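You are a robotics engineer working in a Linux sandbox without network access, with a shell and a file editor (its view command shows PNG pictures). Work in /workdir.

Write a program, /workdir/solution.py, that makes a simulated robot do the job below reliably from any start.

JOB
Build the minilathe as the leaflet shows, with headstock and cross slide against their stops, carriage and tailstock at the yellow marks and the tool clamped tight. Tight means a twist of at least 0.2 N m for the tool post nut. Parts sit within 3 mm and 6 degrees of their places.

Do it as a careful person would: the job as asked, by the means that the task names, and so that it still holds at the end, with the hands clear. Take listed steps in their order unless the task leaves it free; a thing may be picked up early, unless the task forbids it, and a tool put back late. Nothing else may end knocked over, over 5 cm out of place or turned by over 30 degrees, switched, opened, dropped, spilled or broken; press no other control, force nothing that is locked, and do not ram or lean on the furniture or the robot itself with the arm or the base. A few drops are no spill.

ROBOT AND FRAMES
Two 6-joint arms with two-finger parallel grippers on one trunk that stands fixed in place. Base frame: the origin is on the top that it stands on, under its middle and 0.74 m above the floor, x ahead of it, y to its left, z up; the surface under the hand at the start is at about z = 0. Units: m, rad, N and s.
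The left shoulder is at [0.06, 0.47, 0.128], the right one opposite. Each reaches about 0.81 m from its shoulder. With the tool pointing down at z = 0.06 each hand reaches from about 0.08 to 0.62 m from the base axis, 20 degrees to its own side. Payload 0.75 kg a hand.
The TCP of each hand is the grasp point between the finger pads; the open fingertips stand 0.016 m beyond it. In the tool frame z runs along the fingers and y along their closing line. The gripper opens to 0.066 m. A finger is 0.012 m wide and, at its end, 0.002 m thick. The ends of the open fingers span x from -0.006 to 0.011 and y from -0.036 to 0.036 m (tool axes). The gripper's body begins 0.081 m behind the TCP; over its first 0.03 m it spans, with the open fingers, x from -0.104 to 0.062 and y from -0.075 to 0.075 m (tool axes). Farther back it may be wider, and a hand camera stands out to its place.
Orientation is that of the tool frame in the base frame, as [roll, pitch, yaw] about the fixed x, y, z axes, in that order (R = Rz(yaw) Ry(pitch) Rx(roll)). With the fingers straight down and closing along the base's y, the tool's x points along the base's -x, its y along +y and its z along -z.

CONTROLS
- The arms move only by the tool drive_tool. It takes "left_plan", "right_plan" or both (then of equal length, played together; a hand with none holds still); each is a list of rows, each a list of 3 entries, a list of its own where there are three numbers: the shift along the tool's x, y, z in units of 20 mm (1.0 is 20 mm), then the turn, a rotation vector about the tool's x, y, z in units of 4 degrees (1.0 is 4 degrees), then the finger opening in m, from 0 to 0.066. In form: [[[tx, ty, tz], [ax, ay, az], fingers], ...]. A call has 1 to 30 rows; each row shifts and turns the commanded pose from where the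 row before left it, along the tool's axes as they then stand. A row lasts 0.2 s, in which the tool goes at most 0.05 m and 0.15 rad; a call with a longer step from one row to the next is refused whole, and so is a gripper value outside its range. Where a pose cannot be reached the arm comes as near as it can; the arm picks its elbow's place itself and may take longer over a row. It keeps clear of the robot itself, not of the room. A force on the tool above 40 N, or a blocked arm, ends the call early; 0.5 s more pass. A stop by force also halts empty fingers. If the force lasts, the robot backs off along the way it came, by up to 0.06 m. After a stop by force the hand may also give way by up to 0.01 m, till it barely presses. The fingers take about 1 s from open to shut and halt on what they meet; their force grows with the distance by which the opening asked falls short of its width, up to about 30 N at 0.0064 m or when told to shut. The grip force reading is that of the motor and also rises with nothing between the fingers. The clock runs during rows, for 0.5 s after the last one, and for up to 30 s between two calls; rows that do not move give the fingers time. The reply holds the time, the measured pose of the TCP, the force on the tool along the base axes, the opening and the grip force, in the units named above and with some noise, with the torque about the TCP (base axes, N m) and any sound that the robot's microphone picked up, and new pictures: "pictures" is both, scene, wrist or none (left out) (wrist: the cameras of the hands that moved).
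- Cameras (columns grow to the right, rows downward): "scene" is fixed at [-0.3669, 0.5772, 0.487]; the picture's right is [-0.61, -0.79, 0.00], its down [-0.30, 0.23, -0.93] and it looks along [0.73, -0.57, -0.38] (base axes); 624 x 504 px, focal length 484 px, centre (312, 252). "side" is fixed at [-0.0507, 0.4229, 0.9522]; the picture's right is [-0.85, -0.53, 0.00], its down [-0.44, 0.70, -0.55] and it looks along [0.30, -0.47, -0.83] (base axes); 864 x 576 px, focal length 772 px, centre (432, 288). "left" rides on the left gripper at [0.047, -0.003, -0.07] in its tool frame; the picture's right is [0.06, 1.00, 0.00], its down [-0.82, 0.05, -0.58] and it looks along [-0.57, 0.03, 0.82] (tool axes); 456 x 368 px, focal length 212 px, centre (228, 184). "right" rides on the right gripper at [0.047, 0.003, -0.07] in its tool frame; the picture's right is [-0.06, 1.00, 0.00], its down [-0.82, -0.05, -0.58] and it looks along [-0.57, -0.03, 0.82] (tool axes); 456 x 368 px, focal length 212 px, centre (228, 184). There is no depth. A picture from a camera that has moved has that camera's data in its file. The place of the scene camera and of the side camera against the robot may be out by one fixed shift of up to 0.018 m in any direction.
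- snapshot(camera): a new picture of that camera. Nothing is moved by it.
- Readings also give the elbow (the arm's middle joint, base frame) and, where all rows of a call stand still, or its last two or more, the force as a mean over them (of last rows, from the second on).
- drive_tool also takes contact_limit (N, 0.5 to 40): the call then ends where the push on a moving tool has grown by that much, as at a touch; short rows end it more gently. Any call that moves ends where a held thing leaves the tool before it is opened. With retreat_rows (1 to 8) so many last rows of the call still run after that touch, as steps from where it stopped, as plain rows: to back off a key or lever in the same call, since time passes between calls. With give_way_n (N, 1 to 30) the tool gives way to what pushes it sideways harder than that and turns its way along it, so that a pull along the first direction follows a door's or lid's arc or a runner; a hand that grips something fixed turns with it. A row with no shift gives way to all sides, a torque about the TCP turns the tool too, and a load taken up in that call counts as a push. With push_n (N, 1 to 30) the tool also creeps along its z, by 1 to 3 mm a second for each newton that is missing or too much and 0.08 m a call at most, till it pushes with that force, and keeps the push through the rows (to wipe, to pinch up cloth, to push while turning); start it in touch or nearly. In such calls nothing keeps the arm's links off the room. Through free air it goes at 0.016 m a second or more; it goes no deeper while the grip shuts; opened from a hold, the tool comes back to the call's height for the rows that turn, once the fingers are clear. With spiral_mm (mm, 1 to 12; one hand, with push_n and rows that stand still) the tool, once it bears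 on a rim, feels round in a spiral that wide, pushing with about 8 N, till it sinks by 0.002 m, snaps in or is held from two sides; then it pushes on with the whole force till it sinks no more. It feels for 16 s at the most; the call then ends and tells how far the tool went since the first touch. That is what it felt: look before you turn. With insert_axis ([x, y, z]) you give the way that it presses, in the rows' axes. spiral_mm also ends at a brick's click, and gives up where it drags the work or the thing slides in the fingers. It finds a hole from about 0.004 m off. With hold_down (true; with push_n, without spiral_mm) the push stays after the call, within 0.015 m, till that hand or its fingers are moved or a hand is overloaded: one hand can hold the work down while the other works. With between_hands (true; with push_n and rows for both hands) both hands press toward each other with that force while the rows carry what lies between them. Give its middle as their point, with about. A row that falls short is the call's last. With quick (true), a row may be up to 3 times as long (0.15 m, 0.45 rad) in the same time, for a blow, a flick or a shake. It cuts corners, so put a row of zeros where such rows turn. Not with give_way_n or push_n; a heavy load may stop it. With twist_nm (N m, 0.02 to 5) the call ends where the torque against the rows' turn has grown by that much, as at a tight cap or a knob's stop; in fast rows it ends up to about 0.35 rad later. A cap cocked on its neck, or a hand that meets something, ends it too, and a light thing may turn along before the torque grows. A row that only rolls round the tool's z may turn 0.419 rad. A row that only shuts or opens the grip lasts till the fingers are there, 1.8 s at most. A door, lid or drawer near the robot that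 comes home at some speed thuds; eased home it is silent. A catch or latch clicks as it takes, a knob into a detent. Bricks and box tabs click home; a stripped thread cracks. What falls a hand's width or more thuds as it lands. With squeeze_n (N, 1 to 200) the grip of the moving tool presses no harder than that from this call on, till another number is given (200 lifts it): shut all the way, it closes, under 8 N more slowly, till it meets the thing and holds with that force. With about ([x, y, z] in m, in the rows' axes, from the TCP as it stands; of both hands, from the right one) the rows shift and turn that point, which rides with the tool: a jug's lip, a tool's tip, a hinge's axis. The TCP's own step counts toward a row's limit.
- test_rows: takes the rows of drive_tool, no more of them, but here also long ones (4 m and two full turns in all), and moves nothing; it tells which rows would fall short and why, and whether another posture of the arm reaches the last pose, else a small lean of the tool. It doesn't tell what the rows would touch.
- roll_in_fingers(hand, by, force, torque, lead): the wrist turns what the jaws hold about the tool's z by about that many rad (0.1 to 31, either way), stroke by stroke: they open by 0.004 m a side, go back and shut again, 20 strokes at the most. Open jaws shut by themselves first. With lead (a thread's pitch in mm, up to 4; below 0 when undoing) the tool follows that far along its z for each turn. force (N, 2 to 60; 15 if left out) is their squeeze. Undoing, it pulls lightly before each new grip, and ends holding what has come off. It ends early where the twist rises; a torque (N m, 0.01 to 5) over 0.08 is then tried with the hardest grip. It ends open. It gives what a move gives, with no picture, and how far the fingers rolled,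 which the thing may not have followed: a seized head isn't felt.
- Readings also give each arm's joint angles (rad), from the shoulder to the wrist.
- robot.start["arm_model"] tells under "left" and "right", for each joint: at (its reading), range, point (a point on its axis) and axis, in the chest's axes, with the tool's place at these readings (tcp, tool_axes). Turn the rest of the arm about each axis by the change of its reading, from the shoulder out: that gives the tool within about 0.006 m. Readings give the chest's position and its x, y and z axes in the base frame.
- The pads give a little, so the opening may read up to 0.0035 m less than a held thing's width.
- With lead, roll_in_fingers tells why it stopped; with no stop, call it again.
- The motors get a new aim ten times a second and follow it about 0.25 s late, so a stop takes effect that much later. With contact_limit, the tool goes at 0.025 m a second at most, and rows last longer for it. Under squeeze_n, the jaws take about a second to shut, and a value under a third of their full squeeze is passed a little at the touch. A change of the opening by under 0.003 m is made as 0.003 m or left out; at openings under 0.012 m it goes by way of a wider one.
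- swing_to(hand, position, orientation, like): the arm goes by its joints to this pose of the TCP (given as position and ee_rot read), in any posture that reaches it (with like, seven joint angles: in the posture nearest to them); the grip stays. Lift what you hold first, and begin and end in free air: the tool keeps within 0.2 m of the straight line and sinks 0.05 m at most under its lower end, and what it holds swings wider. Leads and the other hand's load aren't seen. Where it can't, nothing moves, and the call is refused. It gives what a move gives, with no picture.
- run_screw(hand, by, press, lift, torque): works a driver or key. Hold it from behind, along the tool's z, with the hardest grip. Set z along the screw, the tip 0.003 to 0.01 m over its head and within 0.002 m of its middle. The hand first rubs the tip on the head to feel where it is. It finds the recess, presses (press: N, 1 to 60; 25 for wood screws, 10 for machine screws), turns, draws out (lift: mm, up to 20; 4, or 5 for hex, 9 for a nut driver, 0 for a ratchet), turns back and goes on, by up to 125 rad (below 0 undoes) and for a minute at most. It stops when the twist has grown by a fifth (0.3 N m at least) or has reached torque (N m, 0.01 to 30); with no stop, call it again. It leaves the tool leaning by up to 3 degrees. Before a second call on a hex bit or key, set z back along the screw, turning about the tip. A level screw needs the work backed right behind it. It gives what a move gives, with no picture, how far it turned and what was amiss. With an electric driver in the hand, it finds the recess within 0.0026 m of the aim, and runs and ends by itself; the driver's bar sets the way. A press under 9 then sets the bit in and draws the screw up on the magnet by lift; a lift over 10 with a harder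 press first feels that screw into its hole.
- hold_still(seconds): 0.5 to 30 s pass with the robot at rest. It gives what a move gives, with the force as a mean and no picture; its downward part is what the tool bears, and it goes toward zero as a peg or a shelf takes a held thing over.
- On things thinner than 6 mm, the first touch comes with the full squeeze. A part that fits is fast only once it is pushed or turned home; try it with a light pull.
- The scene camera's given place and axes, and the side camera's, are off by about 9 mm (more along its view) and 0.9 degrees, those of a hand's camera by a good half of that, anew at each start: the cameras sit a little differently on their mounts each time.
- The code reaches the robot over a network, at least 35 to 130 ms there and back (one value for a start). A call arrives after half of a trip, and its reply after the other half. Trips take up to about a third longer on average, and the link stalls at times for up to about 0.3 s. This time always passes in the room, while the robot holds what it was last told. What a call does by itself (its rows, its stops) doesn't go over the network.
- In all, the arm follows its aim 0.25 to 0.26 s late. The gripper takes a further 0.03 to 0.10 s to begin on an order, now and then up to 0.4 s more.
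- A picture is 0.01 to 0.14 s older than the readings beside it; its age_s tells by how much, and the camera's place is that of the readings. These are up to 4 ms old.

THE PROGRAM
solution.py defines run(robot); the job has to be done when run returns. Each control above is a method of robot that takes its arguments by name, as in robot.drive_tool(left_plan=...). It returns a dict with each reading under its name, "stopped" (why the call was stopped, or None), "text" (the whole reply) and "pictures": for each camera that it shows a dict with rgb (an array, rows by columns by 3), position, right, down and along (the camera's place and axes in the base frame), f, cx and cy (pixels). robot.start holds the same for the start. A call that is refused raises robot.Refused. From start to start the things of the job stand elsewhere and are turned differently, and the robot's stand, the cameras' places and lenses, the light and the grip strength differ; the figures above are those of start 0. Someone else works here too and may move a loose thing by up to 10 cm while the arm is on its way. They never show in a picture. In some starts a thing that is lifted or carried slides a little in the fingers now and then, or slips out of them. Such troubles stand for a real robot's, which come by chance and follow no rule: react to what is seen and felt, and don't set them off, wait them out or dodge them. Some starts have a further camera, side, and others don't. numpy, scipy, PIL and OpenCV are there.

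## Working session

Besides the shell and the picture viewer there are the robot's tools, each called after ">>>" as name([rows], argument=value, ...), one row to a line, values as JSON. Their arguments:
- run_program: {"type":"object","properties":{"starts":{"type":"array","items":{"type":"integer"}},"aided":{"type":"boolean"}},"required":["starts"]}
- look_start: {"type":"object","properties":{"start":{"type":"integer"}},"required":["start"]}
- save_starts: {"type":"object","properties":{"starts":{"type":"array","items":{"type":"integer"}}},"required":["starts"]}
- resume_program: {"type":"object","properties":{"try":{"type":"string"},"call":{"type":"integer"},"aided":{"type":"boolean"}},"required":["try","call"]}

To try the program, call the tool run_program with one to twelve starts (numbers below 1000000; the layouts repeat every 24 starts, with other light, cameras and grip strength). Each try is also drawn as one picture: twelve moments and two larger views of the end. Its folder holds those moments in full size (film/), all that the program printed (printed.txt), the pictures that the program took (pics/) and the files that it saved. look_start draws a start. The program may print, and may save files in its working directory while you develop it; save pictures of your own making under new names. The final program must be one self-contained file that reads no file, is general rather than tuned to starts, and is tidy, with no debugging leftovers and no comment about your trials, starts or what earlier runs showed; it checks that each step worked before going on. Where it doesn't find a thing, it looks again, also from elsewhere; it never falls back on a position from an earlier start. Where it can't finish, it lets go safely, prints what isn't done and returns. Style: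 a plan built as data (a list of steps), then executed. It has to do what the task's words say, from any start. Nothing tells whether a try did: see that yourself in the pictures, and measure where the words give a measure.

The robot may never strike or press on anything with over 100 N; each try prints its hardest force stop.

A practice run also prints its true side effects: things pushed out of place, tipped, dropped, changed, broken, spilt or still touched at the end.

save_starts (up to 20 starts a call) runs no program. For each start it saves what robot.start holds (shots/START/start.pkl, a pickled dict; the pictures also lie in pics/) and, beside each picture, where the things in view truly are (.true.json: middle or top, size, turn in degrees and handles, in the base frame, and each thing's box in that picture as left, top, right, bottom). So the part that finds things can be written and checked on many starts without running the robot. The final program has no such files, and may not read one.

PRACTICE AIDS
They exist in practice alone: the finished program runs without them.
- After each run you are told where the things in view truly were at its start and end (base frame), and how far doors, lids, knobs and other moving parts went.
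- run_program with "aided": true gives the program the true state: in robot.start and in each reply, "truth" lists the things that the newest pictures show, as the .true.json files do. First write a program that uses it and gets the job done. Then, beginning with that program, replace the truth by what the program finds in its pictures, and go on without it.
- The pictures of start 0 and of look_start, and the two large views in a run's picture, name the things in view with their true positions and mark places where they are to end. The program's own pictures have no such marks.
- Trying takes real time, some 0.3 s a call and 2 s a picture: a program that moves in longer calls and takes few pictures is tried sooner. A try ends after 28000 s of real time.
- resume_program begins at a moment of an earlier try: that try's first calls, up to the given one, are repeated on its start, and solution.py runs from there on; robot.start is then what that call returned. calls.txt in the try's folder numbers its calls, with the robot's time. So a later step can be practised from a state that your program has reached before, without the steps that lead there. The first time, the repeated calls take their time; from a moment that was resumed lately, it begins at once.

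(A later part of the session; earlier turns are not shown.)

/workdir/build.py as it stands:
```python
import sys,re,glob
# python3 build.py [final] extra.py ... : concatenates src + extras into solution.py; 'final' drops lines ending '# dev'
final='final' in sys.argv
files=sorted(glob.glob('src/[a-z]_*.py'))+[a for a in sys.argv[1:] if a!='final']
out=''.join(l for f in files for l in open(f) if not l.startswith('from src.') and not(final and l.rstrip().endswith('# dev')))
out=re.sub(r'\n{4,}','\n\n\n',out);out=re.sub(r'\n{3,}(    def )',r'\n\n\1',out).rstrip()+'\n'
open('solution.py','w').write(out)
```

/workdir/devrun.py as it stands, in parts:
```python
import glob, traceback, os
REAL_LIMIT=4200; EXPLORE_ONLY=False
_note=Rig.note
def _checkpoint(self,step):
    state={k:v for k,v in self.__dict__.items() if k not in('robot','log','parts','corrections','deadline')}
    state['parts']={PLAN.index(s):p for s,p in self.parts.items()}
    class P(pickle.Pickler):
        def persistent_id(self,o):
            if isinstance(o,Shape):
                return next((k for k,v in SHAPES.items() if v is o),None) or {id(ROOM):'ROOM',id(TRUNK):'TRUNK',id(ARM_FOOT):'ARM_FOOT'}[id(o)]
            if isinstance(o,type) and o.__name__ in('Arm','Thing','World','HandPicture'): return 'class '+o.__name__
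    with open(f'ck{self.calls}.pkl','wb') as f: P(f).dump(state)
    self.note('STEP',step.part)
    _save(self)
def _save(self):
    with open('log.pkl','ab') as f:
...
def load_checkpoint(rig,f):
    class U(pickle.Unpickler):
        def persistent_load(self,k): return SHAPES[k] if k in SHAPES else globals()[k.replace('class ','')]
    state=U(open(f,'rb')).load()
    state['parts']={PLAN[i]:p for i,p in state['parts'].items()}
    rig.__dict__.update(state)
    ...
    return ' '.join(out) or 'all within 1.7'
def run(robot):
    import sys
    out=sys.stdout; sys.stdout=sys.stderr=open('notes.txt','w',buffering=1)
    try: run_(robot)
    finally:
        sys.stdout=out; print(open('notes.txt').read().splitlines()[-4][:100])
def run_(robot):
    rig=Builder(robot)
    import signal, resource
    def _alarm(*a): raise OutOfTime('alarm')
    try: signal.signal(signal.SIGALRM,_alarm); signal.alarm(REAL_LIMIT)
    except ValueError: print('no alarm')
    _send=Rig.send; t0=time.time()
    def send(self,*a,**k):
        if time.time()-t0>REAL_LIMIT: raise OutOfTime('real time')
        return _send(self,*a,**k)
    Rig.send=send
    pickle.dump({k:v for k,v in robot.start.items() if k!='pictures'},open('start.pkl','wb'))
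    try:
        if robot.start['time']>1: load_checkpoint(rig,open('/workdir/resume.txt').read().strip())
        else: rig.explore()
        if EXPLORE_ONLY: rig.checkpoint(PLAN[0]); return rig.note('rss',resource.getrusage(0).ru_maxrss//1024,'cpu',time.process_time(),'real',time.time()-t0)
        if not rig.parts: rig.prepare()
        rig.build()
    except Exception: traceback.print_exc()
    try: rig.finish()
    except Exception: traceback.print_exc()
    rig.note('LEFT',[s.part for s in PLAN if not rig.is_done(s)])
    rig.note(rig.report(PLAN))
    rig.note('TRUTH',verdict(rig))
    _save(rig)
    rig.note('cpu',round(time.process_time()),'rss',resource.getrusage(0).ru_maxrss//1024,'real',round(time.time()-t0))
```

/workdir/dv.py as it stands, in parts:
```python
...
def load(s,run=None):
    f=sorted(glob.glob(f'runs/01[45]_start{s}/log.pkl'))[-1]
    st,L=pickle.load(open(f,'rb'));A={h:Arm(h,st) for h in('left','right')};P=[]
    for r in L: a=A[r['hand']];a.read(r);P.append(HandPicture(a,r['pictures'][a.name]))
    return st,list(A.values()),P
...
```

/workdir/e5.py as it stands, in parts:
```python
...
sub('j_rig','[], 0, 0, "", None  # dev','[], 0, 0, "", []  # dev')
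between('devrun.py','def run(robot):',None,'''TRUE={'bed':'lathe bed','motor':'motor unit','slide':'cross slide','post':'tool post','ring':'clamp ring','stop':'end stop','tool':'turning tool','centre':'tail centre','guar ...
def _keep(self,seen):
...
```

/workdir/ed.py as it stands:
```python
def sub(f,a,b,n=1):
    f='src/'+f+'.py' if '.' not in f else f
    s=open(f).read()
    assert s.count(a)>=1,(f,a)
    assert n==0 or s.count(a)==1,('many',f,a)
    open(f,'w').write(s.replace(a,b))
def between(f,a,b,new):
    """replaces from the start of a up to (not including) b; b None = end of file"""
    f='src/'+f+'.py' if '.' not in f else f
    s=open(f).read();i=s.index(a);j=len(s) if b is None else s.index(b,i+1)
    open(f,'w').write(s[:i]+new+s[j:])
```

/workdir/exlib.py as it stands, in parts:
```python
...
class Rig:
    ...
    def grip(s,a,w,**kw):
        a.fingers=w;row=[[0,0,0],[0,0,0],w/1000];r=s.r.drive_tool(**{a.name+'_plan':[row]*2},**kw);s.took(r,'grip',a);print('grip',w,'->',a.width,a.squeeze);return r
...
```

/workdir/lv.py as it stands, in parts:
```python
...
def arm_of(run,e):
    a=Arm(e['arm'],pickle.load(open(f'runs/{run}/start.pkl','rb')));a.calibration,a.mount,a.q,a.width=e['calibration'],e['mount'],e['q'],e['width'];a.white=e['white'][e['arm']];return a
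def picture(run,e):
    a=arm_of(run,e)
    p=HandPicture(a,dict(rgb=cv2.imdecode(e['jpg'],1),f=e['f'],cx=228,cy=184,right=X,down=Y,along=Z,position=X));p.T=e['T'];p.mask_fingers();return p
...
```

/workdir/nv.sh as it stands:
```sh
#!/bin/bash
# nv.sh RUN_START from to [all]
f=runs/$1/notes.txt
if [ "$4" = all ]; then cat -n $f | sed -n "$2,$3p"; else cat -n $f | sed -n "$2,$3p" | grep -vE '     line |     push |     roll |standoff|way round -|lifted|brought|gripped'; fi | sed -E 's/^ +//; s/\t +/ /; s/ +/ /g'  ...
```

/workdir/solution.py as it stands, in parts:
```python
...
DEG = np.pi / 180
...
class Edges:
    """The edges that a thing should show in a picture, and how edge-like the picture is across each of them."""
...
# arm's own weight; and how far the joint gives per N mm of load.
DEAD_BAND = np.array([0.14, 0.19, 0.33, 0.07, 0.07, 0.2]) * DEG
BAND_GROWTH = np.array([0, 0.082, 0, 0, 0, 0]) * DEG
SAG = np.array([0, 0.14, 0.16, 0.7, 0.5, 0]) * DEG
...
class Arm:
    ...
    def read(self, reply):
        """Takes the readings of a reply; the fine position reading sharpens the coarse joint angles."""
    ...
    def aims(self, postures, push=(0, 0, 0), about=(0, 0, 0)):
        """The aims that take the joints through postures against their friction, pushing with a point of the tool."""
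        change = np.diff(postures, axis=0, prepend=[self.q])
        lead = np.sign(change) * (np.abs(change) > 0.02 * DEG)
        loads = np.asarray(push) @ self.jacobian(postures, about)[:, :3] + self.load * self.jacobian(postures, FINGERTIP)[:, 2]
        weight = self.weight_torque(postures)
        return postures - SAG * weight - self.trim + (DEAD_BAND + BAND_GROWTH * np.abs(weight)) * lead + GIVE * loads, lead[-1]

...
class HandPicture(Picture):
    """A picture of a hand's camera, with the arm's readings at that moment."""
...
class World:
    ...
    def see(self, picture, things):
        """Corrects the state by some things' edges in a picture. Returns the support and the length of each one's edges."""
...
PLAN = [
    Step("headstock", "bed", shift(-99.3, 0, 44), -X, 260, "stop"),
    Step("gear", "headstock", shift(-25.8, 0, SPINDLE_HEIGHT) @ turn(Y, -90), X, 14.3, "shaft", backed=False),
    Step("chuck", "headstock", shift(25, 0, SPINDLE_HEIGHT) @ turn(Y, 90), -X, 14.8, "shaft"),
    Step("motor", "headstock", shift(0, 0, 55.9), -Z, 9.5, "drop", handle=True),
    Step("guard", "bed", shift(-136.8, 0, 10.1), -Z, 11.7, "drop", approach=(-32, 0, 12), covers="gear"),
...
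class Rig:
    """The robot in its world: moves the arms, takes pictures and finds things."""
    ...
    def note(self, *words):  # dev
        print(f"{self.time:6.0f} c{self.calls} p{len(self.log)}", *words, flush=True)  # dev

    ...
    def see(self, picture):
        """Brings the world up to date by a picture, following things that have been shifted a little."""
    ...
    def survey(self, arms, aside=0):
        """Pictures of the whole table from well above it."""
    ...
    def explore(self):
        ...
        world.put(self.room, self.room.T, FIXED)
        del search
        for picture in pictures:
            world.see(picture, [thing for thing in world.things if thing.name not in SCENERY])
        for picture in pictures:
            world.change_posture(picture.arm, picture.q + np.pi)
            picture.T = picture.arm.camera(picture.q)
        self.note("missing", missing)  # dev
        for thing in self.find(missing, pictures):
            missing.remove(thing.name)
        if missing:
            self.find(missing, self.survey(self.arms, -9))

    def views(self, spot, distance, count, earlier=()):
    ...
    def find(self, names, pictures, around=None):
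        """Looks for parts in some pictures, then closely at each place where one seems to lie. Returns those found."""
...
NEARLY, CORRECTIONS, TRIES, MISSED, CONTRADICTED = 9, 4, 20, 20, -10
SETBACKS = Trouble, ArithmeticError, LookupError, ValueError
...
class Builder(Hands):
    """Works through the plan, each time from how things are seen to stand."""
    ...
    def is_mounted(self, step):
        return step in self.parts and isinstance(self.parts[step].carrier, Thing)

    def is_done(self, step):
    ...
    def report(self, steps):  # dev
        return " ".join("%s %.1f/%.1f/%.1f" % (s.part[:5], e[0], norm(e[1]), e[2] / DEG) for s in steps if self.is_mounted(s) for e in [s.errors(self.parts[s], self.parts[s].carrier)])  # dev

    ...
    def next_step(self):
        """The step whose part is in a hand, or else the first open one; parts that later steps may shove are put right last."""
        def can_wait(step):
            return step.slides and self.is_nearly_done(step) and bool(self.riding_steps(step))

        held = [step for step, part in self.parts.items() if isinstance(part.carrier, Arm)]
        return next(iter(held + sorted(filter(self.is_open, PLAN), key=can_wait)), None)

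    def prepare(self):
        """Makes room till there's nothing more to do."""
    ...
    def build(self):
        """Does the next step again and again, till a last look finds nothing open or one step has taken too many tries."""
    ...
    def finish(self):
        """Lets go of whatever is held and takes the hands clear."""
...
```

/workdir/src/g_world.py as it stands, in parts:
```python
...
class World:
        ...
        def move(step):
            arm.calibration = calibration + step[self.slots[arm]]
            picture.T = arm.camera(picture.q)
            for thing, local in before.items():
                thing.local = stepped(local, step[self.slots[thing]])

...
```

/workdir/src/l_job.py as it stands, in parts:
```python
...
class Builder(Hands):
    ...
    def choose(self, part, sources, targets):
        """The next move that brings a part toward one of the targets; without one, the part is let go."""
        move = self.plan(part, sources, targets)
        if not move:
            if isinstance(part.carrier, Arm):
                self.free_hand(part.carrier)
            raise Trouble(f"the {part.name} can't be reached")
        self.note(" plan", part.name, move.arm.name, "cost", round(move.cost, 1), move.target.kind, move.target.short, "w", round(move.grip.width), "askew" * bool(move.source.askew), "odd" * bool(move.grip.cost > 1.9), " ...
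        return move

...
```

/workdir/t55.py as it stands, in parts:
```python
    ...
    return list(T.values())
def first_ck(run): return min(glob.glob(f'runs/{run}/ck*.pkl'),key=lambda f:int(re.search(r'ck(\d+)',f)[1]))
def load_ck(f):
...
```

```bash
cd /workdir; W=260 ./nv.sh 031_start52 1 22 | grep -v 'way round'; echo; W=170 ./nv.sh 031_start58 1 60 | grep -v 'way round'; cat src/c_vis.py
```

```text
1 130 c34 p28 missing ['headstock', 'motor', 'carriage', 'slide', 'post', 'ring', 'nut', 'tailstock', 'stop']
2 130 c34 p28 rough [[('post', 1181, 0.87)], [('carriage', 3073, 0.86)], [('nut', 759, 0.94)], [('slide', 720, 0.41)], [('headstock', 3686, 0.88), ('motor', 1471, 0.78), ('tailstock', 2608, 0.73)], [('slide', 2126, 0.84)], [('tailstock', 3179, 0.85), ('headsto
4 180 c38 p31 close slide [104.62 109.13 37.14] 3 [('slide', 3758, 0.84)]
6 210 c44 p34 close stop [ 380.56 -593.1 20.22] 3 [('stop', 3005, 0.85)]
8 229 c48 p37 close tailstock [ 390.89 -456.41 45.01] 3 [('tailstock', 3024, 0.89), ('headstock', 126, 0.49), ('motor', 106, 0.41)]
10 253 c52 p40 close carriage [ 271.78 -408.14 29.41] 3 [('carriage', 4028, 0.81)]
12 272 c55 p43 close headstock [ 535.1 -407.92 37.11] 3 [('headstock', 5310, 0.83), ('motor', 1903, 0.69), ('tailstock', 3616, 0.61)]
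14 293 c59 p46 close ring [ 411.61 -293.96 3.08] 3 [('ring', 844, 0.86)]
16 310 c62 p49 close nut [ 280.92 -134.64 6. ] 3 [('nut', 1641, 0.92)]
18 324 c65 p52 close post [154.16 -88.34 5.26] 3 [('post', 2561, 0.9)]
19 507 c101 p80 rough [[('motor', 2689, 0.87)]]
21 537 c106 p83 close motor [314.57 31.7 26.79] 3 [('motor', 4066, 0.86)]
22 537 c106 p83 STEP headstock

1 134 c34 p28 missing ['headstock', 'chuck', 'motor', 'guard', 'carriage', 'slide', 'post', 'ring', 'nut', 'tailstock', 'stop', 'wheel']
2 134 c34 p28 rough [[('carriage', 3894, 0.89)], [('headstock', 3445, 0.81), ('motor', 2284, 0.69), ('tailstock', 2787, 0.72)], [('post', 956, 0.84)], [('nut', 635, 0.9)]
3 180 c37 p30 followed bed [ 0.1 43.4] 0.99/48 [-8.37 -4.93 0. -0. -0. -1.13]
5 180 c37 p31 close slide [233.91 66.32 19.6 ] 3 [('slide', 1209, 0.51), ('slide', 1413, 0.47)]
6 206 c40 p32 followed bed [ 0.42 327.5 ] 0.68/351 [ 7.81 8.13 -0. -0. -0. -0.47]
7 213 c41 p33 followed bed [ 0.31 255.4 ] 0.81/293 [ 7.47 0.73 -0. -0. -0. -0.12]
10 261 c45 p36 followed bed [ 0.41 429. ] 0.68/421 [-4.73 2.02 0. -0. -0. -0.27]
12 266 c46 p38 close motor [462.98 132.8 23.2 ] 7 [('motor', 1476, 0.52), ('headstock', 75, 0.43), ('tailstock', -335, 0.42), ('chuck', 1554, 0.5)]
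14 285 c50 p41 close wheel [277.12 202.4 19.54] 3 [('wheel', 1017, 0.71), ('ring', 1231, 0.74)]
16 304 c53 p44 close chuck [354.83 202.83 23.41] 3 [('chuck', 337, 0.6), ('wheel', 1038, 0.51)]
17 328 c56 p46 followed bed [ 0.52 106.2 ] 0.72/127 [ 5.45 7.87 -0. 0. 0. 4.05]
19 328 c56 p47 close guard [422.93 268.02 67.65] 3 [('guard', 41, 0.53), ('stop', 127, 0.29)]
22 385 c64 p52 close stop [ 239.86 -568.79 4.99] 5 [('stop', 3867, 0.62), ('stop', 3857, 0.62)]
23 399 c67 p53 followed bed [ 0.38 148.1 ] 0.69/169 [ -8.91 -12.62 0. -0. -0. -3.06]
25 405 c68 p55 close tailstock [ 507.85 -508.96 31.95] 3 [('tailstock', 3216, 0.76), ('headstock', 1697, 0.49), ('motor', 602, 0.41)]
27 427 c72 p58 close nut [ 508.16 -420.04 4.66] 3 [('nut', 1352, 0.84)]
29 447 c76 p61 close carriage [ 349.36 -332.39 16.69] 3 [('carriage', 5611, 0.85)]
31 464 c79 p64 close headstock [ 445.5 -287.81 39.93] 3 [('headstock', 7075, 0.84), ('motor', 2967, 0.5), ('tailstock', 5236, 0.72)]
33 488 c83 p67 close ring [ 250.06 -227.83 4.1 ] 3 [('ring', 1332, 0.86)]
35 509 c87 p70 close post [ 503.96 -174.84 13.44] 3 [('post', 2159, 0.78)]
36 620 c108 p87 followed chuck [ 0.42 59.6 ] 0.79/61 [-3.39 -3.34 -0.8 2.93 -3.11 5.19]
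37 679 c120 p98 rough [[('motor', 1433, 0.71)], [('slide', 1927, 0.77)], [('guard', 2239, 0.62)]]
38 709 c123 p100 followed bed [ 0.49 78.2 ] 0.72/82 [ 4.23 1.47 -0. -0. -0. -0.69]
40 709 c123 p101 close motor [462.99 132.56 26.65] 3 [('motor', 2993, 0.55), ('motor', 2829, 0.52)]
41 724 c124 p101 followed chuck [ 0.43 58.4 ] 0.94/63 [ 2. -11.36 1.89 2.11 2.53 -0.42]
43 762 c129 p105 followed chuck [ 0.42 61.6 ] 0.92/56 [ 0.3 10.32 -4.7 1.47 2.29 1.54]
44 762 c129 p105 followed wheel [ 0.39 60.3 ] 0.79/57 [ 2.25 1.36 -3.31 2.12 1.38 -1.97]
46 762 c129 p106 close guard [420.82 265.72 69.08] 5 [('guard', 1064, 0.6), ('guard', 1439, 0.59)]
47 772 c131 p106 followed bed [ 0.37 193. ] 0.85/202 [-1.87 -0.67 0. 0. 0. 1.24]
49 786 c134 p109 close slide [245.5 -4.34 21.49] 3 [('slide', 4988, 0.81)]
50 786 c134 p109 STEP headstock
51 786 c134 p109 STEP headstock
52 786 c134 p109 plan headstock right cost 12.1 rest 0 w 45 tilt 24 30
56 809 c142 p114 plan headstock right cost 11.0 rest 0 w 46 tilt 24 30
58 820 c148 p120 down [-0.44 0.37 0.27 0.12 0.21 -0.42]
59 827 c153 p122 lies [-0.14 0.01 0.32 -0.01 0.13 -0.56] 0.83/277
60	Traceback (most recent call last):
from src.a_geo import *  # dev


# ---------------------------------------------------------------- fitting shapes to pictures

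class Picture:
    """A camera picture with the best estimate T of the camera's pose."""

    def __init__(self, data):
        self.rgb = np.ascontiguousarray(data["rgb"], np.uint8)
        self.f, self.centre = data["f"], np.array([data["cx"], data["cy"]]) - 0.5
        axes = np.linalg.svd(np.c_[data["right"], data["down"], data["along"]])
        self.T = pose(np.array(data["position"]) * 1000, axes[0] @ axes[2])
        self.usable = np.zeros(self.rgb.shape[:2], np.uint8)
        self.usable[3:-3, 3:-3] = 1

    def project(self, points):
        """Pixels and depths of points."""
        local = (points - self.T[:3, 3]) @ self.T[:3, :3]
        return local[..., :2] / np.maximum(local[..., 2:], 1) * self.f + self.centre, local[..., 2]

    def rays(self, pixels):
        flat = (pixels - self.centre) / self.f
        return unit(flat @ self.T[:3, :2].T + self.T[:3, 2])

    def shows(self, pixels):
        height, width = self.usable.shape
        column, row = np.clip(np.rint(pixels), 0, (width - 1, height - 1)).astype(int).T
        return self.usable[row, column].T > 0

    def may_show(self, thing):
        x, y, depth = (thing.middle - self.T[:3, 3]) @ self.T[:3, :3]
        half = self.centre / self.f
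        return bool(np.all(np.abs([x, y]) - half * depth < thing.shape.radius * np.hypot(1, half)))


LOST = np.inf


@dataclass(eq=False)
class Thing:
    """A shape with its pose in the frame of whatever carries it.

    Its play holds the steps by which it may easily move. Missed counts the edge marks that pictures have lately failed
    to show; it's LOST while the pose is no more than a guess. The failed tries are poses of the tool that held it.
    """
    name: str
    shape: Shape
    local: np.ndarray
    carrier: "Thing" = None
    play: np.ndarray = None
    missed: float = 0
    failed_tries: tuple = ()

    @property
    def T(self):
        return self.carrier.T @ self.local if self.carrier else self.local

    @property
    def middle(self):
        return apply(self.T, self.shape.centre)

    @property
    def chain(self):
        """The thing, the thing that carries it, and so on."""
        return [self] + (self.carrier.chain if isinstance(self.carrier, Thing) else [])


def clearance(things, points, table=True):
    """How far points are from the nearest of the things, or the table; negative inside."""
    least = points[:, 2] if table else np.full(len(points), np.inf)
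    for thing in things:
        least = np.minimum(least, thing.shape.distance(apply(inv(thing.T), points)))
    return least


def cast(things, eye, rays):
    """Range, normal and material of what unit rays meet first: one of the things, or the table."""
    down = rays[:, 2] < -0.05
    reach = np.where(down, -eye[2] / np.minimum(rays[:, 2], -0.05), 1e4)
    normal, material = np.tile(Z, (len(rays), 1)), np.where(down, MATERIAL["table"], MATERIAL["unknown"])
    for thing in things:
        T = thing.T
        R, to_centre = T[:3, :3], apply(T, thing.shape.centre) - eye
        near = np.flatnonzero(to_centre @ to_centre - (rays @ to_centre) ** 2 < thing.shape.radius ** 2)
        if near.size:
            r, n, m = thing.shape.cast((eye - T[:3, 3]) @ R, rays[near] @ R)
            hit = r < reach[near]
            reach[near[hit]], normal[near[hit]], material[near[hit]] = r[hit], n[hit] @ R.T, m[hit]
    return reach, normal, material


def colour_steps():
    """For each pair of materials, the direction in which the colour changes; zero where it may go either way."""
    colours = np.array([colour for colour, *_ in MATERIALS.values()], np.float32)
    step = colours[None] - colours[:, None]
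    sure = norm(step) > 60
    for a, b in product(("metal", "unknown"), MATERIALS):
        if a == "unknown" or b not in ("black", "hole", "finger", "red", "blue"):
            sure[MATERIAL[a], MATERIAL[b]] = sure[MATERIAL[b], MATERIAL[a]] = False
    return unit(step) * sure[..., None]


COLOUR_STEPS = colour_steps()
MODEL_ERROR = 0.2


class Edges:
    """The edges that a thing should show in a picture, and how edge-like the picture is across each of them."""

    STEP = 0.5

    def __init__(self, picture, thing, scene, search, spacing=3.0):
        self.picture, self.thing = picture, thing
        shape, eye = thing.shape, picture.T[:3, 3]
        facing = (shape.normals @ apply(inv(thing.T), eye) > shape.offsets)[shape.sides]
        index = np.flatnonzero(np.where(shape.outline_only, facing[:, 0] ^ facing[:, 1], facing.any(1)))
        points = apply(thing.T, shape.marks[index])
        pixels, depth = picture.project(points)
        along = picture.project(points + shape.pieces[index] @ thing.T[:3, :3].T)[0] - pixels
        length = norm(along) * ((depth > 20) & picture.shows(pixels))
        spaced = np.diff(np.floor(np.cumsum(length) / spacing), prepend=0) > 0
        index, points, pixels, along = index[spaced], points[spaced], pixels[spaced], unit(along[spaced])
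        across = along[:, ::-1] * (-1, 1)

        rays = picture.rays(np.concatenate([pixels, pixels - 0.7 * across, pixels + 0.7 * across]))
        reach, normal, material = (np.stack(np.split(a, 3)) for a in cast(scene, eye, rays))
        hits = np.stack(np.split(rays, 3)) * reach[..., None]
        flush = ((normal[1] * normal[2]).sum(1) > 0.85) & (np.abs(((hits[1] - hits[2]) * normal[1]).sum(1)) < 0.6)
        keep = (reach[0] > norm(points - eye) - 0.7) & ~(flush & (material[1] == material[2]))
        keep &= picture.shows(pixels + 2 * across) & picture.shows(pixels - 2 * across)
        self.index, self.pixels, self.across = index[keep], pixels[keep], across[keep]
        self.step = COLOUR_STEPS[material[1], material[2]][keep]
        self.trust = np.where(self.step.any(1), 1.0, np.where((material[1] == material[2])[keep], 0.4, 0.7))
        self.length, self.roughness = self.trust.sum(), MODEL_ERROR * picture.f / depth[spaced][keep]
        self.offsets = np.arange(-search, search + 0.1, self.STEP)
        self.places, self.strength = self.scan(along[keep]) if keep.any() else np.zeros((2, 0, len(self.offsets)))

    def __len__(self):
        return len(self.index)

    def scan(self, along):
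        """At each offset across each edge: the nearest peak, and from 0 to 1 how much it looks like the expected edge."""
        offsets = np.arange(-3, len(self.offsets) + 3) * self.STEP + self.offsets[0]
        grid = self.pixels[:, None] + offsets[:, None] * self.across[:, None]
        colour = sum(cv2.remap(self.picture.rgb, (grid + side * along[:, None]).astype(np.float32), None,
                               cv2.INTER_LINEAR, borderMode=cv2.BORDER_REPLICATE) / np.float32(3) for side in (-1.3, 0, 1.3))
        change = (colour[:, 4:] + colour[:, 3:-1] - colour[:, 1:-3] - colour[:, :-4]) / 2
        size = np.where(self.step.any(1)[:, None], np.einsum("nkc,nc->nk", change, self.step), norm(change))
        before, here, after = size[:, :-2], size[:, 1:-1], size[:, 2:]
        peak = (here > before) & (here >= after) & (here > 0) & self.picture.shows(grid[:, 3:-3])
        aside = np.clip((after - before) / np.maximum(4 * here - 2 * before - 2 * after, 1e-6), -0.5, 0.5)
        contrast = here / (8 + 0.1 * colour[:, 3:-3].mean(2))
        return self.offsets + self.STEP * aside, peak * contrast ** 2 / (1 + contrast ** 2)

    def now(self):
        """For the present poses: the points, their offsets across the edges, and the offsets' gradients."""
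        picture = self.picture
        points = apply(self.thing.T, self.thing.shape.marks[self.index])
        pixels, depth = picture.project(points)
        slope = np.c_[self.across * picture.f, -((pixels - picture.centre) * self.across).sum(1)] / np.maximum(depth, 10)[:, None]
        return points, ((pixels - self.pixels) * self.across).sum(1), slope @ picture.T[:3, :3].T

    def match(self, offsets, width):
        """How far the likeliest edge lies from each offset, and how sure it is."""
        away = self.places - offsets[:, None]
        chance = self.strength * np.exp(-0.5 * away ** 2 / (width ** 2 + self.roughness[:, None] ** 2))
        total = chance.sum(1)
        return (chance * away).sum(1) / (total + 1e-9), self.trust * total / (total + 0.25)

    def equations(self, width):
        """Points on the edges, the gradients of their offsets, how far these are off, and their weights."""
        points, offsets, slopes = self.now()
        away, weights = self.match(offsets, width)
        return points, slopes, away, weights / ((0.3 + width) ** 2 + self.roughness ** 2) / np.hypot(1, weights.sum() / 50)

    def support(self):
        """The share of the edges that the picture bears out at the present poses."""
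        return self.match(self.now()[1], 0.7)[1].sum() / 0.8 / max(self.length, 1e-9)


def gradients(T, points, slopes):
    """How offsets with these slopes at these points change as a frame shifts and turns along its own axes."""
    return np.c_[slopes @ T[:3, :3], np.cross(points - T[:3, 3], slopes) @ T[:3, :3]]


def stepped(T, step):
    """T shifted and turned along its own axes."""
    return T @ pose(step[..., :3], rot(step[..., 3:]))


def fit(thing, pictures, others, widths, play):
    """Moves a thing, with those of the others that it carries, within a play onto their edges. Returns the edges."""
    start, total, scene = thing.local, np.zeros(6), others + [thing]
    for width in widths:
        found = [Edges(p, t, scene, np.ceil(2.5 * width + 1)) for p in pictures for t in scene if thing in t.chain]
        found = [edges for edges in found if len(edges) > 3]
        for _ in range(2):
            H, b = np.eye(6), -total
            for edges in found:
                points, slopes, away, weights = edges.equations(width)
                J = gradients(thing.T, points, slopes) @ play
                H, b = H + J.T * weights @ J, b + J.T @ (weights * away)
            total += np.linalg.solve(H, b)
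            thing.local = stepped(start, play @ total)
    return found
```

```bash
cd /workdir; cat > e8.py <<'E'
from ed import *
sub('j_rig','''        for thing in self.find(missing, pictures):
            missing.remove(thing.name)
        if missing:
            self.find(missing, self.survey(self.arms, -9))
''','''        for afresh in (False, False, True):
            if missing:
                for thing in self.find(missing, self.survey(self.arms, -9) if afresh else pictures):
                    missing.remove(thing.name)
''')
sub('devrun.py',"in('Arm','Thing','World','HandPicture')","in('Arm','Thing','World','HandPicture','Grip')")
sub('devrun.py',"    with open(f'ck{self.calls}.pkl','wb') as f: P(f).dump(state)\n","""    try:
        with open(f'ck{self.calls}.pkl','wb') as f: P(f).dump(state)
    except Exception as e: print('checkpoint failed',e)
""")
sub('devrun.py',"('robot','log','parts','corrections','deadline')","('robot','log','parts','corrections','deadline','skipped')")
sub('devrun.py','def run(robot):','''SETBACKS=SETBACKS+(TypeError,AttributeError,NameError); TRIES=14
Builder.skipped=()
_is_open,_may=Builder.is_open,Builder.may_go_on
Builder.is_open=lambda self,step: step not in self.skipped and _is_open(self,step)
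Builder.may_go_on=lambda self,step: step in self.parts and step not in self.skipped and all(self.is_mounted(s) or s in self.skipped for s in PLAN[:PLAN.index(step)])
def build_on(rig):
    for _ in range(4):
        rig.build()
        step=rig.next_step()
        if not step: return
        rig.note('SKIP',step.part); rig.skipped+=(step,)
        for s in PLAN:
            if any(o.part==s.onto and not rig.is_mounted(o) for o in rig.skipped) and s not in rig.skipped: rig.skipped+=(s,)
def run(robot):''')
sub('devrun.py','        rig.build()\n    except','        build_on(rig)\n    except')
sub('devrun.py','REAL_LIMIT=4200','REAL_LIMIT=3500')
E
python3 e8.py; python3 build.py devrun.py; cat > mock.py <<'E'
# dry run of solution.py (dev build) from a checkpoint with a perfect arm and pictures that agree with everything
import sys,os,pickle,glob,re,time
run=sys.argv[1]; os.makedirs('/tmp/mock',exist_ok=True)
src=open('solution.py').read(); G={'__name__':'<mock>'}; exec(compile(src,'/workdir/solution.py','exec'),G); globals().update({k:v for k,v in G.items() if k not in('run','__name__')})
ck=sys.argv[2] if len(sys.argv)>2 else min(glob.glob(f'runs/{run}/ck*.pkl'),key=lambda f:int(re.search(r'ck(\d+)',f)[1]))
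class R: start=pickle.load(open(f'runs/{run}/start.pkl','rb'))
B=Builder(R); load_checkpoint(B,ck); os.chdir('/tmp/mock')
for k in('SAG','DEAD_BAND','BAND_GROWTH','GIVE'): G[k]=0*G[k]
for a in B.arms: a.trim=0*a.trim; a.aim=a.q
Edges.match=lambda self,offsets,width:(0*self.trust,0.72*self.trust)
rgb=B.picture.rgb; turned=[0]
def send(self,arm,rows,aims,look=False):
    self.calls+=1; self.time+=0.2*len(rows)+0.6
    assert np.isfinite(np.array([r[0]+r[1] for r in rows])).all()
    held=self.held(arm)
    if held and held.name=='nut' and sys._getframe(1).f_code.co_name=='roll':
        turned[0]+=(aims[-1][5]-arm.q[5])/DEG; arm.twist=float(np.clip((turned[0]-2250)/60,0.05,0.35))
    arm.q=arm.aim=aims[-1].copy()
    if arm.fingers>0: arm.width=arm.fingers
    elif 'grip' in sys._getframe(2).f_locals: arm.width=sys._getframe(2).f_locals['grip'].width
    if look:
        self.picture=HandPicture(arm,dict(rgb=rgb,f=B.picture.f,cx=228,cy=184,right=X,down=Y,along=Z,position=X)); self.see(self.picture)
Rig.send=send; Rig.anchor=lambda self,arm:None
t=time.time(); B.prepare(); build_on(B); B.finish()
B.note('LEFT',[s.part for s in PLAN if not B.is_done(s)],round(time.time()-t)); B.note(B.report(PLAN))
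E
(OMP_NUM_THREADS=1 timeout 500 python3 mock.py 031_start55 > /tmp/m55.txt 2>&1 &  OMP_NUM_THREADS=1 timeout 500 python3 mock.py 031_start52 > /tmp/m52.txt 2>&1; wait); for f in /tmp/m55.txt /tmp/m52.txt; do grep -vE '   (line|push|top|drag) |standoff|lifted|brought|gripped|released|STEP' $f | cut -c1-170 | head -90; done
```

```text
Traceback (most recent call last):
  File "/workdir/mock.py", line 4, in <module>
    src=open('solution.py').read(); G={'__name__':'<mock>'}; exec(compile(src,'/workdir/solution.py','exec'),G); globals().update({k:v for k,v in G.items() if k not in('r
                                                             ~~~~^^^^^^^^^^^^^^^^^^^^^^^^^^^^^^^^^^^^^^^^^^^^^^
  File "/workdir/solution.py", line 423, in <module>
    @dataclass(eq=False)
     ~~~~~~~~~^^^^^^^^^^
AttributeError: 'NoneType' object has no attribute '__dict__'. Did you mean: '__dir__'?
Traceback (most recent call last):
  File "/workdir/mock.py", line 4, in <module>
    src=open('solution.py').read(); G={'__name__':'<mock>'}; exec(compile(src,'/workdir/solution.py','exec'),G); globals().update({k:v for k,v in G.items() if k not in('r
                                                             ~~~~^^^^^^^^^^^^^^^^^^^^^^^^^^^^^^^^^^^^^^^^^^^^^^
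  File "/workdir/solution.py", line 423, in <module>
    @dataclass(eq=False)
     ~~~~~~~~~^^^^^^^^^^
AttributeError: 'NoneType' object has no attribute '__dict__'. Did you mean: '__dir__'?
```

```bash
cd /workdir; sed -i 's/    carrier: "Thing" = None/    carrier: object = None/' src/c_vis.py; python3 build.py devrun.py; (OMP_NUM_THREADS=1 timeout 400 python3 mock.py 031_start55 > /tmp/m55.txt 2>&1 &  OMP_NUM_THREADS=1 timeout 400 python3 mock.py 031_start52 > /tmp/m52.txt 2>&1; wait); for f in /tmp/m55.txt /tmp/m52.txt; do grep -vE '   (line|push|top|drag) |standoff|lifted|brought|gripped|released|STEP' $f | cut -c1-170 | head -90; done
```

```text
   363 c69 p0  plan headstock right cost 2.6 stop 0 w 45   tilt 15 15
   378 c77 p5  plan headstock right cost 1.8 stop 0 w 45   tilt 15 15
   409 c97 p22  plan gear left cost 13.8 rest 0 w 42   tilt 12 15
   428 c106 p27  plan gear left cost 12.8 rest 0 w 42   tilt 12 15
   440 c112 p33   down [-0.    0.02 -2.58  0.   -0.   -0.  ]
   445 c116 p34   lies [-0.    0.02 -2.58  0.   -0.   -0.  ] 0.90/96
   445 c116 p34  plan gear right cost 4.2 shaft 0 w 42   tilt 30 30
   461 c125 p39  plan gear right cost 2.3 shaft 0 w 42   tilt 30 30
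   478 c137 p48  plan chuck left cost 6.1 shaft 0 w 47   tilt 29 33
   495 c145 p53  plan chuck left cost 4.6 shaft 0 w 47   tilt 29 33
   519 c159 p64  plan motor left cost 13.9 rest 0 w 44   tilt 1 15
   533 c167 p69  plan motor left cost 13.0 rest 0 w 44   tilt 1 15
   543 c173 p75   down [ 0.01  0.02 -2.58  0.   -0.   -0.  ]
   547 c177 p76   lies [ 0.01  0.02 -2.58  0.   -0.   -0.  ] 0.90/306
   547 c177 p76  plan motor right cost 3.8 drop 0 w 44   tilt 15 15
   572 c186 p81  plan motor right cost 1.5 drop 0 w 44   tilt 15 15
   594 c199 p91  plan guard left cost 13.2 rest 0 w 54   tilt 30 30
   613 c208 p96  plan guard left cost 12.4 rest 0 w 54   tilt 30 30
   622 c214 p102   down [ 0.01  0.02 -2.59  0.   -0.    0.  ]
   628 c219 p104   lies [ 0.01  0.02 -2.59  0.   -0.    0.  ] 0.90/293
   628 c219 p104  plan guard right cost 3.4 drop 0 w 54   tilt 15 15
   653 c228 p109  plan guard right cost 1.2 drop 0 w 54   tilt 15 15
   674 c242 p120  plan carriage right cost 5.8 mark 0 w 44   tilt 14 15
   686 c250 p125  plan carriage right cost 3.9 mark 0 w 44   tilt 14 15
   714 c265 p137  plan slide left cost 8.9 stop 0 w 6  odd tilt 46 45
   740 c274 p142  plan slide left cost 2.4 stop 0 w 6   tilt 46 45
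   762 c289 p154  plan post right cost 6.6 drop 0 w 30   tilt 0 0
   779 c298 p159  plan post right cost 3.6 drop 0 w 30   tilt 0 0
   803 c311 p169  plan tool right cost 11.7 drop 0 w 8   tilt 11 15
   815 c319 p174  plan tool right cost 5.8 drop 0 w 8   tilt 11 15
   836 c331 p183  plan ring right cost 8.2 drop 0 w 32   tilt 0 0
   853 c339 p188  plan ring right cost 3.2 drop 0 w 32   tilt 0 0
   872 c352 p198  plan nut right cost 7.0 screw 0 w 25   tilt 1 0
   884 c360 p203  plan nut right cost 4.0 screw 0 w 25   tilt 1 0
   898 c367 p209    stroke  160 [0.05] 25.4 25.4
   904 c369 p210     short 7.4 hand [-0.04 -0.   -0.01] home [ 0.01 -0.57] 0.90/88 0.90/57
   910 c371 p210    stroke  160 [0.05] 25.4 25.4
   916 c373 p211     short 7.4 hand [-0.04 -0.   -0.01] home [ 0.01 -0.57] 0.90/88 0.90/57
   922 c375 p211    stroke  160 [0.05] 25.4 25.4
   929 c377 p212     short 7.4 hand [-0.04 -0.   -0.01] home [ 0.01 -0.57] 0.90/88 0.90/57
   935 c379 p212    stroke  160 [0.05] 25.4 25.4
   941 c381 p213     short 7.4 hand [-0.04 -0.   -0.01] home [ 0.01 -0.57] 0.90/88 0.90/57
   947 c383 p213    stroke  160 [0.05] 25.4 25.4
   953 c385 p214     short 7.4 hand [-0.04 -0.   -0.01] home [ 0.01 -0.57] 0.90/88 0.90/57
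   960 c387 p214    stroke  160 [0.05] 25.4 25.4
   966 c389 p215     short 7.4 hand [-0.04 -0.   -0.01] home [ 0.01 -0.57] 0.90/88 0.90/57
   976 c395 p215    stroke  160 [0.05 0.05 0.05 0.05 0.05] 25.4 25.4
   982 c397 p216     short 7.4 hand [-0.04 -0.   -0.01] home [ 0.01 -0.57] 0.90/88 0.90/57
   998 c411 p216    stroke  100 [0.05 0.05 0.05 0.05 0.05 0.05 0.05 0.05 0.05 0.05 0.05 0.05 0.32] 25.4 25.4
  1000 c413 p217     short 7.4 hand [-1.82  1.69 -0.01] home [ 0.01 -0.57] 0.90/93 0.90/58
  1011 c424 p218    stroke snug 145 [0.35 0.35 0.35 0.35 0.35 0.35 0.35 0.35 0.35] 25.4 25.4
  1013 c426 p219     short 7.4 hand [0.19 0.14 0.01] home [ 0.01 -0.57] 0.90/88 0.90/55
  1030 c434 p222   inspected 2 nut 7.4/0.0/0.0 
             -> nut 7.4/0.0/0.0 []
  1030 c434 p222  plan nut right cost 6.7 screw 0 w 25   tilt 0 0
  1038 c440 p226  plan nut right cost 4.0 screw 0 w 25   tilt 0 0
  1052 c447 p229   inspected 2 nut 7.4/0.0/0.0 
             -> nut 7.4/0.0/0.0 []
  1052 c447 p229  plan nut right cost 6.7 screw 0 w 25   tilt 0 0
  1062 c453 p233  plan nut right cost 4.0 screw 0 w 25   tilt 0 0
  1076 c460 p236   inspected 2 nut 7.4/0.0/0.0 
             -> nut 7.4/0.0/0.0 []
  1076 c460 p236  plan nut right cost 6.7 screw 0 w 25   tilt 0 0
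  1087 c466 p240  plan nut right cost 4.0 screw 0 w 25   tilt 0 0
  1101 c473 p243   inspected 2 nut 7.4/0.0/0.0 
             -> nut 7.4/0.0/0.0 []
  1101 c473 p243  plan nut right cost 6.7 screw 0 w 25   tilt 0 0
  1111 c479 p247  plan nut right cost 4.0 screw 0 w 25   tilt 0 0
  1116 c483 p248  plan tailstock right cost 30.3 rest 0 w 44   tilt 55 0
  1128 c491 p253  plan tailstock right cost 24.6 rest 0 w 44   tilt 55 0
  1138 c497 p259   down [-0.01 -0.02 -2.53 -0.01  0.    0.  ]
  1142 c501 p260   lies [-0.01 -0.02 -2.53 -0.01  0.    0.  ] 0.90/376
  1142 c501 p260  plan tailstock right cost 15.6 rest 0 w 44   tilt 30 60
  1161 c510 p266  plan tailstock right cost 12.1 rest 0 w 44   tilt 30 60
  1172 c516 p272   down [ 0.01 -0.   -2.47 -0.   -0.    0.  ]
  1178 c521 p274   lies [ 0.01 -0.   -2.47 -0.   -0.    0.  ] 0.90/321
  1178 c521 p274  plan tailstock right cost 2.3 mark 0 w 45   tilt 15 15
  1192 c529 p279  plan tailstock right cost 1.8 mark 0 w 45   tilt 15 15
  1212 c543 p290  plan centre right cost 14.5 shaft 0 w 16   tilt 27 21
  1230 c551 p295  plan centre right cost 11.1 shaft 0 w 16   tilt 27 21
  1252 c563 p304  plan stop right cost 23.4 rest 0 w 14   tilt 61 60
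  1271 c571 p309  plan stop right cost 16.3 rest 0 w 14   tilt 61 60
  1290 c577 p315   down [-0.02 -0.03 -2.58 -0.    0.    0.  ]
  1297 c582 p317   lies [-0.02 -0.03 -2.58 -0.    0.    0.  ] 0.90/83
  1297 c582 p317  plan stop left cost 6.5 drop 0 w 46   tilt 30 30
  1323 c591 p322  plan stop left cost 2.2 drop 0 w 46   tilt 30 30
  1346 c604 p332  plan wheel left cost 6.6 shaft 0 w 35   tilt 1 45
  1360 c612 p337  plan wheel left cost 4.4 shaft 0 w 35   tilt 1 45
  1381 c625 p347  plan wheel right cost 13.1 shaft 0 w 35   tilt 1 0
  1396 c634 p352  plan wheel right cost 10.7 shaft 0 w 35   tilt 1 0
   537 c106 p0  DRAG right 16 [[  -0.31   -0.95    0.    274.47]
 [   0.95   -0.31    0.   -172.24]] ['post', 'nut']
   537 c106 p0  ASIDE post
   537 c106 p0  plan post right cost 7.5 rest 0 w 30   tilt 30 30
   559 c115 p5  plan post right cost 3.5 rest 0 w 30   tilt 30 30
   568 c121 p11   down [-0.   -0.01 -2.53 -0.    0.    0.  ]
   573 c125 p12   lies [-0.   -0.01 -2.53 -0.    0.    0.  ] 0.90/118
   573 c125 p12  DRAG right 16 [[  -0.31   -0.95    0.    274.47]
 [   0.95   -0.31    0.   -172.24]] ['nut']
   573 c125 p12  ASIDE nut
   573 c125 p12  plan nut right cost 5.8 rest 0 w 25   tilt 2 0
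   589 c132 p17  plan nut right cost 2.8 rest 0 w 25   tilt 2 0
   599 c138 p23   down [-0.01 -0.   -2.53 -0.    0.   -0.  ]
   604 c142 p24   lies [-0.01 -0.   -2.53 -0.    0.   -0.  ] 0.90/71
   604 c142 p24  DRAG right 16 [[  -0.31   -0.95    0.    274.47]
 [   0.95   -0.31    0.   -172.24]] []
Traceback (most recent call last):
  File "/workdir/solution.py", line 2805, in prepare
    if not self.make_room():
           ~~~~~~~~~~~~~~^^
  File "/workdir/solution.py", line 2721, in make_room
    self.set_aside(blockers[0], swept) if blockers else self.drag(move, bed)
                                                        ~~~~~~~~~^^^^^^^^^^^
  File "/workdir/solution.py", line 2290, in drag
    self.drive(arm, [arm.q], look=False, learn=0)
    ~~~~~~~~~~^^^^^^^^^^^^^^^^^^^^^^^^^^^^^^^^^^^
  File "/workdir/solution.py", line 1937, in drive
    self.send(arm, *arm.rows(np.r_[aims, aims[-1:]]), look)
    ~~~~~~~~~^^^^^^^^^^^^^^^^^^^^^^^^^^^^^^^^^^^^^^^^^^^^^^
  File "/workdir/mock.py", line 20, in send
    elif 'grip' in sys._getframe(2).f_locals: arm.width=sys._getframe(2).f_locals['grip'].width
                                                        ^^^^^^^^^^^^^^^^^^^^^^^^^^^^^^^^^^^^^^^
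AttributeError: 'numpy.ndarray' object has no attribute 'width'
making room: 'numpy.ndarray' object has no attribute 'width'
   650 c185 p46  plan headstock right cost 2.7 stop 0 w 45   tilt 1 0
   666 c194 p52  plan headstock right cost 1.8 stop 0 w 45   tilt 1 0
   698 c214 p69  plan gear left cost 14.8 rest 0 w 42   tilt 1 0
   716 c223 p74  plan gear left cost 13.4 rest 0 w 42   tilt 1 0
   729 c229 p80   down [ 0.   0.  -2.5  0.  -0.  -0. ]
   734 c233 p81   lies [ 0.   0.  -2.5  0.  -0.  -0. ] 0.90/80
   734 c233 p81  plan gear right cost 4.9 shaft 0 w 42   tilt 30 30
   753 c242 p86  plan gear right cost 2.4 shaft 0 w 42   tilt 30 30
   770 c254 p95  plan chuck right cost 5.5 shaft 0 w 47   tilt 32 30
   783 c261 p100  plan chuck right cost 1.9 shaft 0 w 47   tilt 32 30
/workdir/solution.py:2678: RuntimeWarning: invalid value encountered in arccos
  self.note(" plan", part.name, move.arm.name, "cost", round(move.cost, 1), move.target.kind, move.target.short, "w", round(move.grip.width), "askew" * bool(move.source.a
Traceback (most recent call last):
  File "/workdir/solution.py", line 2821, in build
    self.advance(step)
    ~~~~~~~~~~~~^^^^^^
  File "/workdir/solution.py", line 2746, in advance
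    self.pick_up(part, *self.places(step, part, onto))
    ~~~~~~~~~~~~^^^^^^^^^^^^^^^^^^^^^^^^^^^^^^^^^^^^^^
  File "/workdir/solution.py", line 2682, in pick_up
    move = self.choose(part, sources, targets)
  File "/workdir/solution.py", line 2678, in choose
    self.note(" plan", part.name, move.arm.name, "cost", round(move.cost, 1), move.target.kind, move.target.short, "w", round(move.grip.width), "askew" * bool(move.source
    ~~~~~~~~~^^^^^^^^^^^^^^^^^^^^^^^^^^^^^^^^^^^^^^^^^^^^^^^^^^^^^^^^^^^^^^^^^^^^^^^^^^^^^^^^^^^^^^^^^^^^^^^^^^^^^^^^^^^^^^^^^^^^^^^^^^^^^^^^^^^^^^^^^^^^^^^^^^^^^^^^^^^^^
  File "/workdir/solution.py", line 2678, in <genexpr>
    self.note(" plan", part.name, move.arm.name, "cost", round(move.cost, 1), move.target.kind, move.target.short, "w", round(move.grip.width), "askew" * bool(move.source
                                                                                                                                                                          
ValueError: cannot convert float NaN to integer
motor: cannot convert float NaN to integer
Traceback (most recent call last):
  File "/workdir/solution.py", line 2821, in build
    self.advance(step)
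    ~~~~~~~~~~~~^^^^^^
  File "/workdir/solution.py", line 2746, in advance
    self.pick_up(part, *self.places(step, part, onto))
    ~~~~~~~~~~~~^^^^^^^^^^^^^^^^^^^^^^^^^^^^^^^^^^^^^^
  File "/workdir/solution.py", line 2682, in pick_up
    move = self.choose(part, sources, targets)
  File "/workdir/solution.py", line 2678, in choose
    self.note(" plan", part.name, move.arm.name, "cost", round(move.cost, 1), move.target.kind, move.target.short, "w", round(move.grip.width), "askew" * bool(move.source
    ~~~~~~~~~^^^^^^^^^^^^^^^^^^^^^^^^^^^^^^^^^^^^^^^^^^^^^^^^^^^^^^^^^^^^^^^^^^^^^^^^^^^^^^^^^^^^^^^^^^^^^^^^^^^^^^^^^^^^^^^^^^^^^^^^^^^^^^^^^^^^^^^^^^^^^^^^^^^^^^^^^^^^^
  File "/workdir/solution.py", line 2678, in <genexpr>
    self.note(" plan", part.name, move.arm.name, "cost", round(move.cost, 1), move.target.kind, move.target.short, "w", round(move.grip.width), "askew" * bool(move.source
                                                                                                                                                                          
ValueError: cannot convert float NaN to integer
motor: cannot convert float NaN to integer
Traceback (most recent call last):
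  File "/workdir/solution.py", line 2821, in build
    self.advance(step)
    ~~~~~~~~~~~~^^^^^^
  File "/workdir/solution.py", line 2746, in advance
    self.pick_up(part, *self.places(step, part, onto))
    ~~~~~~~~~~~~^^^^^^^^^^^^^^^^^^^^^^^^^^^^^^^^^^^^^^
  File "/workdir/solution.py", line 2682, in pick_up
    move = self.choose(part, sources, targets)
  File "/workdir/solution.py", line 2678, in choose
```

```bash
cd /workdir; python3 - <<'E'
from ed import *
sub('l_job',"np.arccos(-(p.path[-1] @ move.grip.T)[2, 2])","np.arccos(np.clip(-(p.path[-1] @ move.grip.T)[2, 2], -1, 1))")
E
python3 build.py devrun.py; OMP_NUM_THREADS=1 python3 lint.py | grep -v 'attr?\|top 0'; pgrep -f mock.py
rm -rf old/src11; cp -r src old/src11
```

```text
unused field
unused glob
unused os
unused _note
unused _may
unused def persistent_load
unused def persistent_id
```

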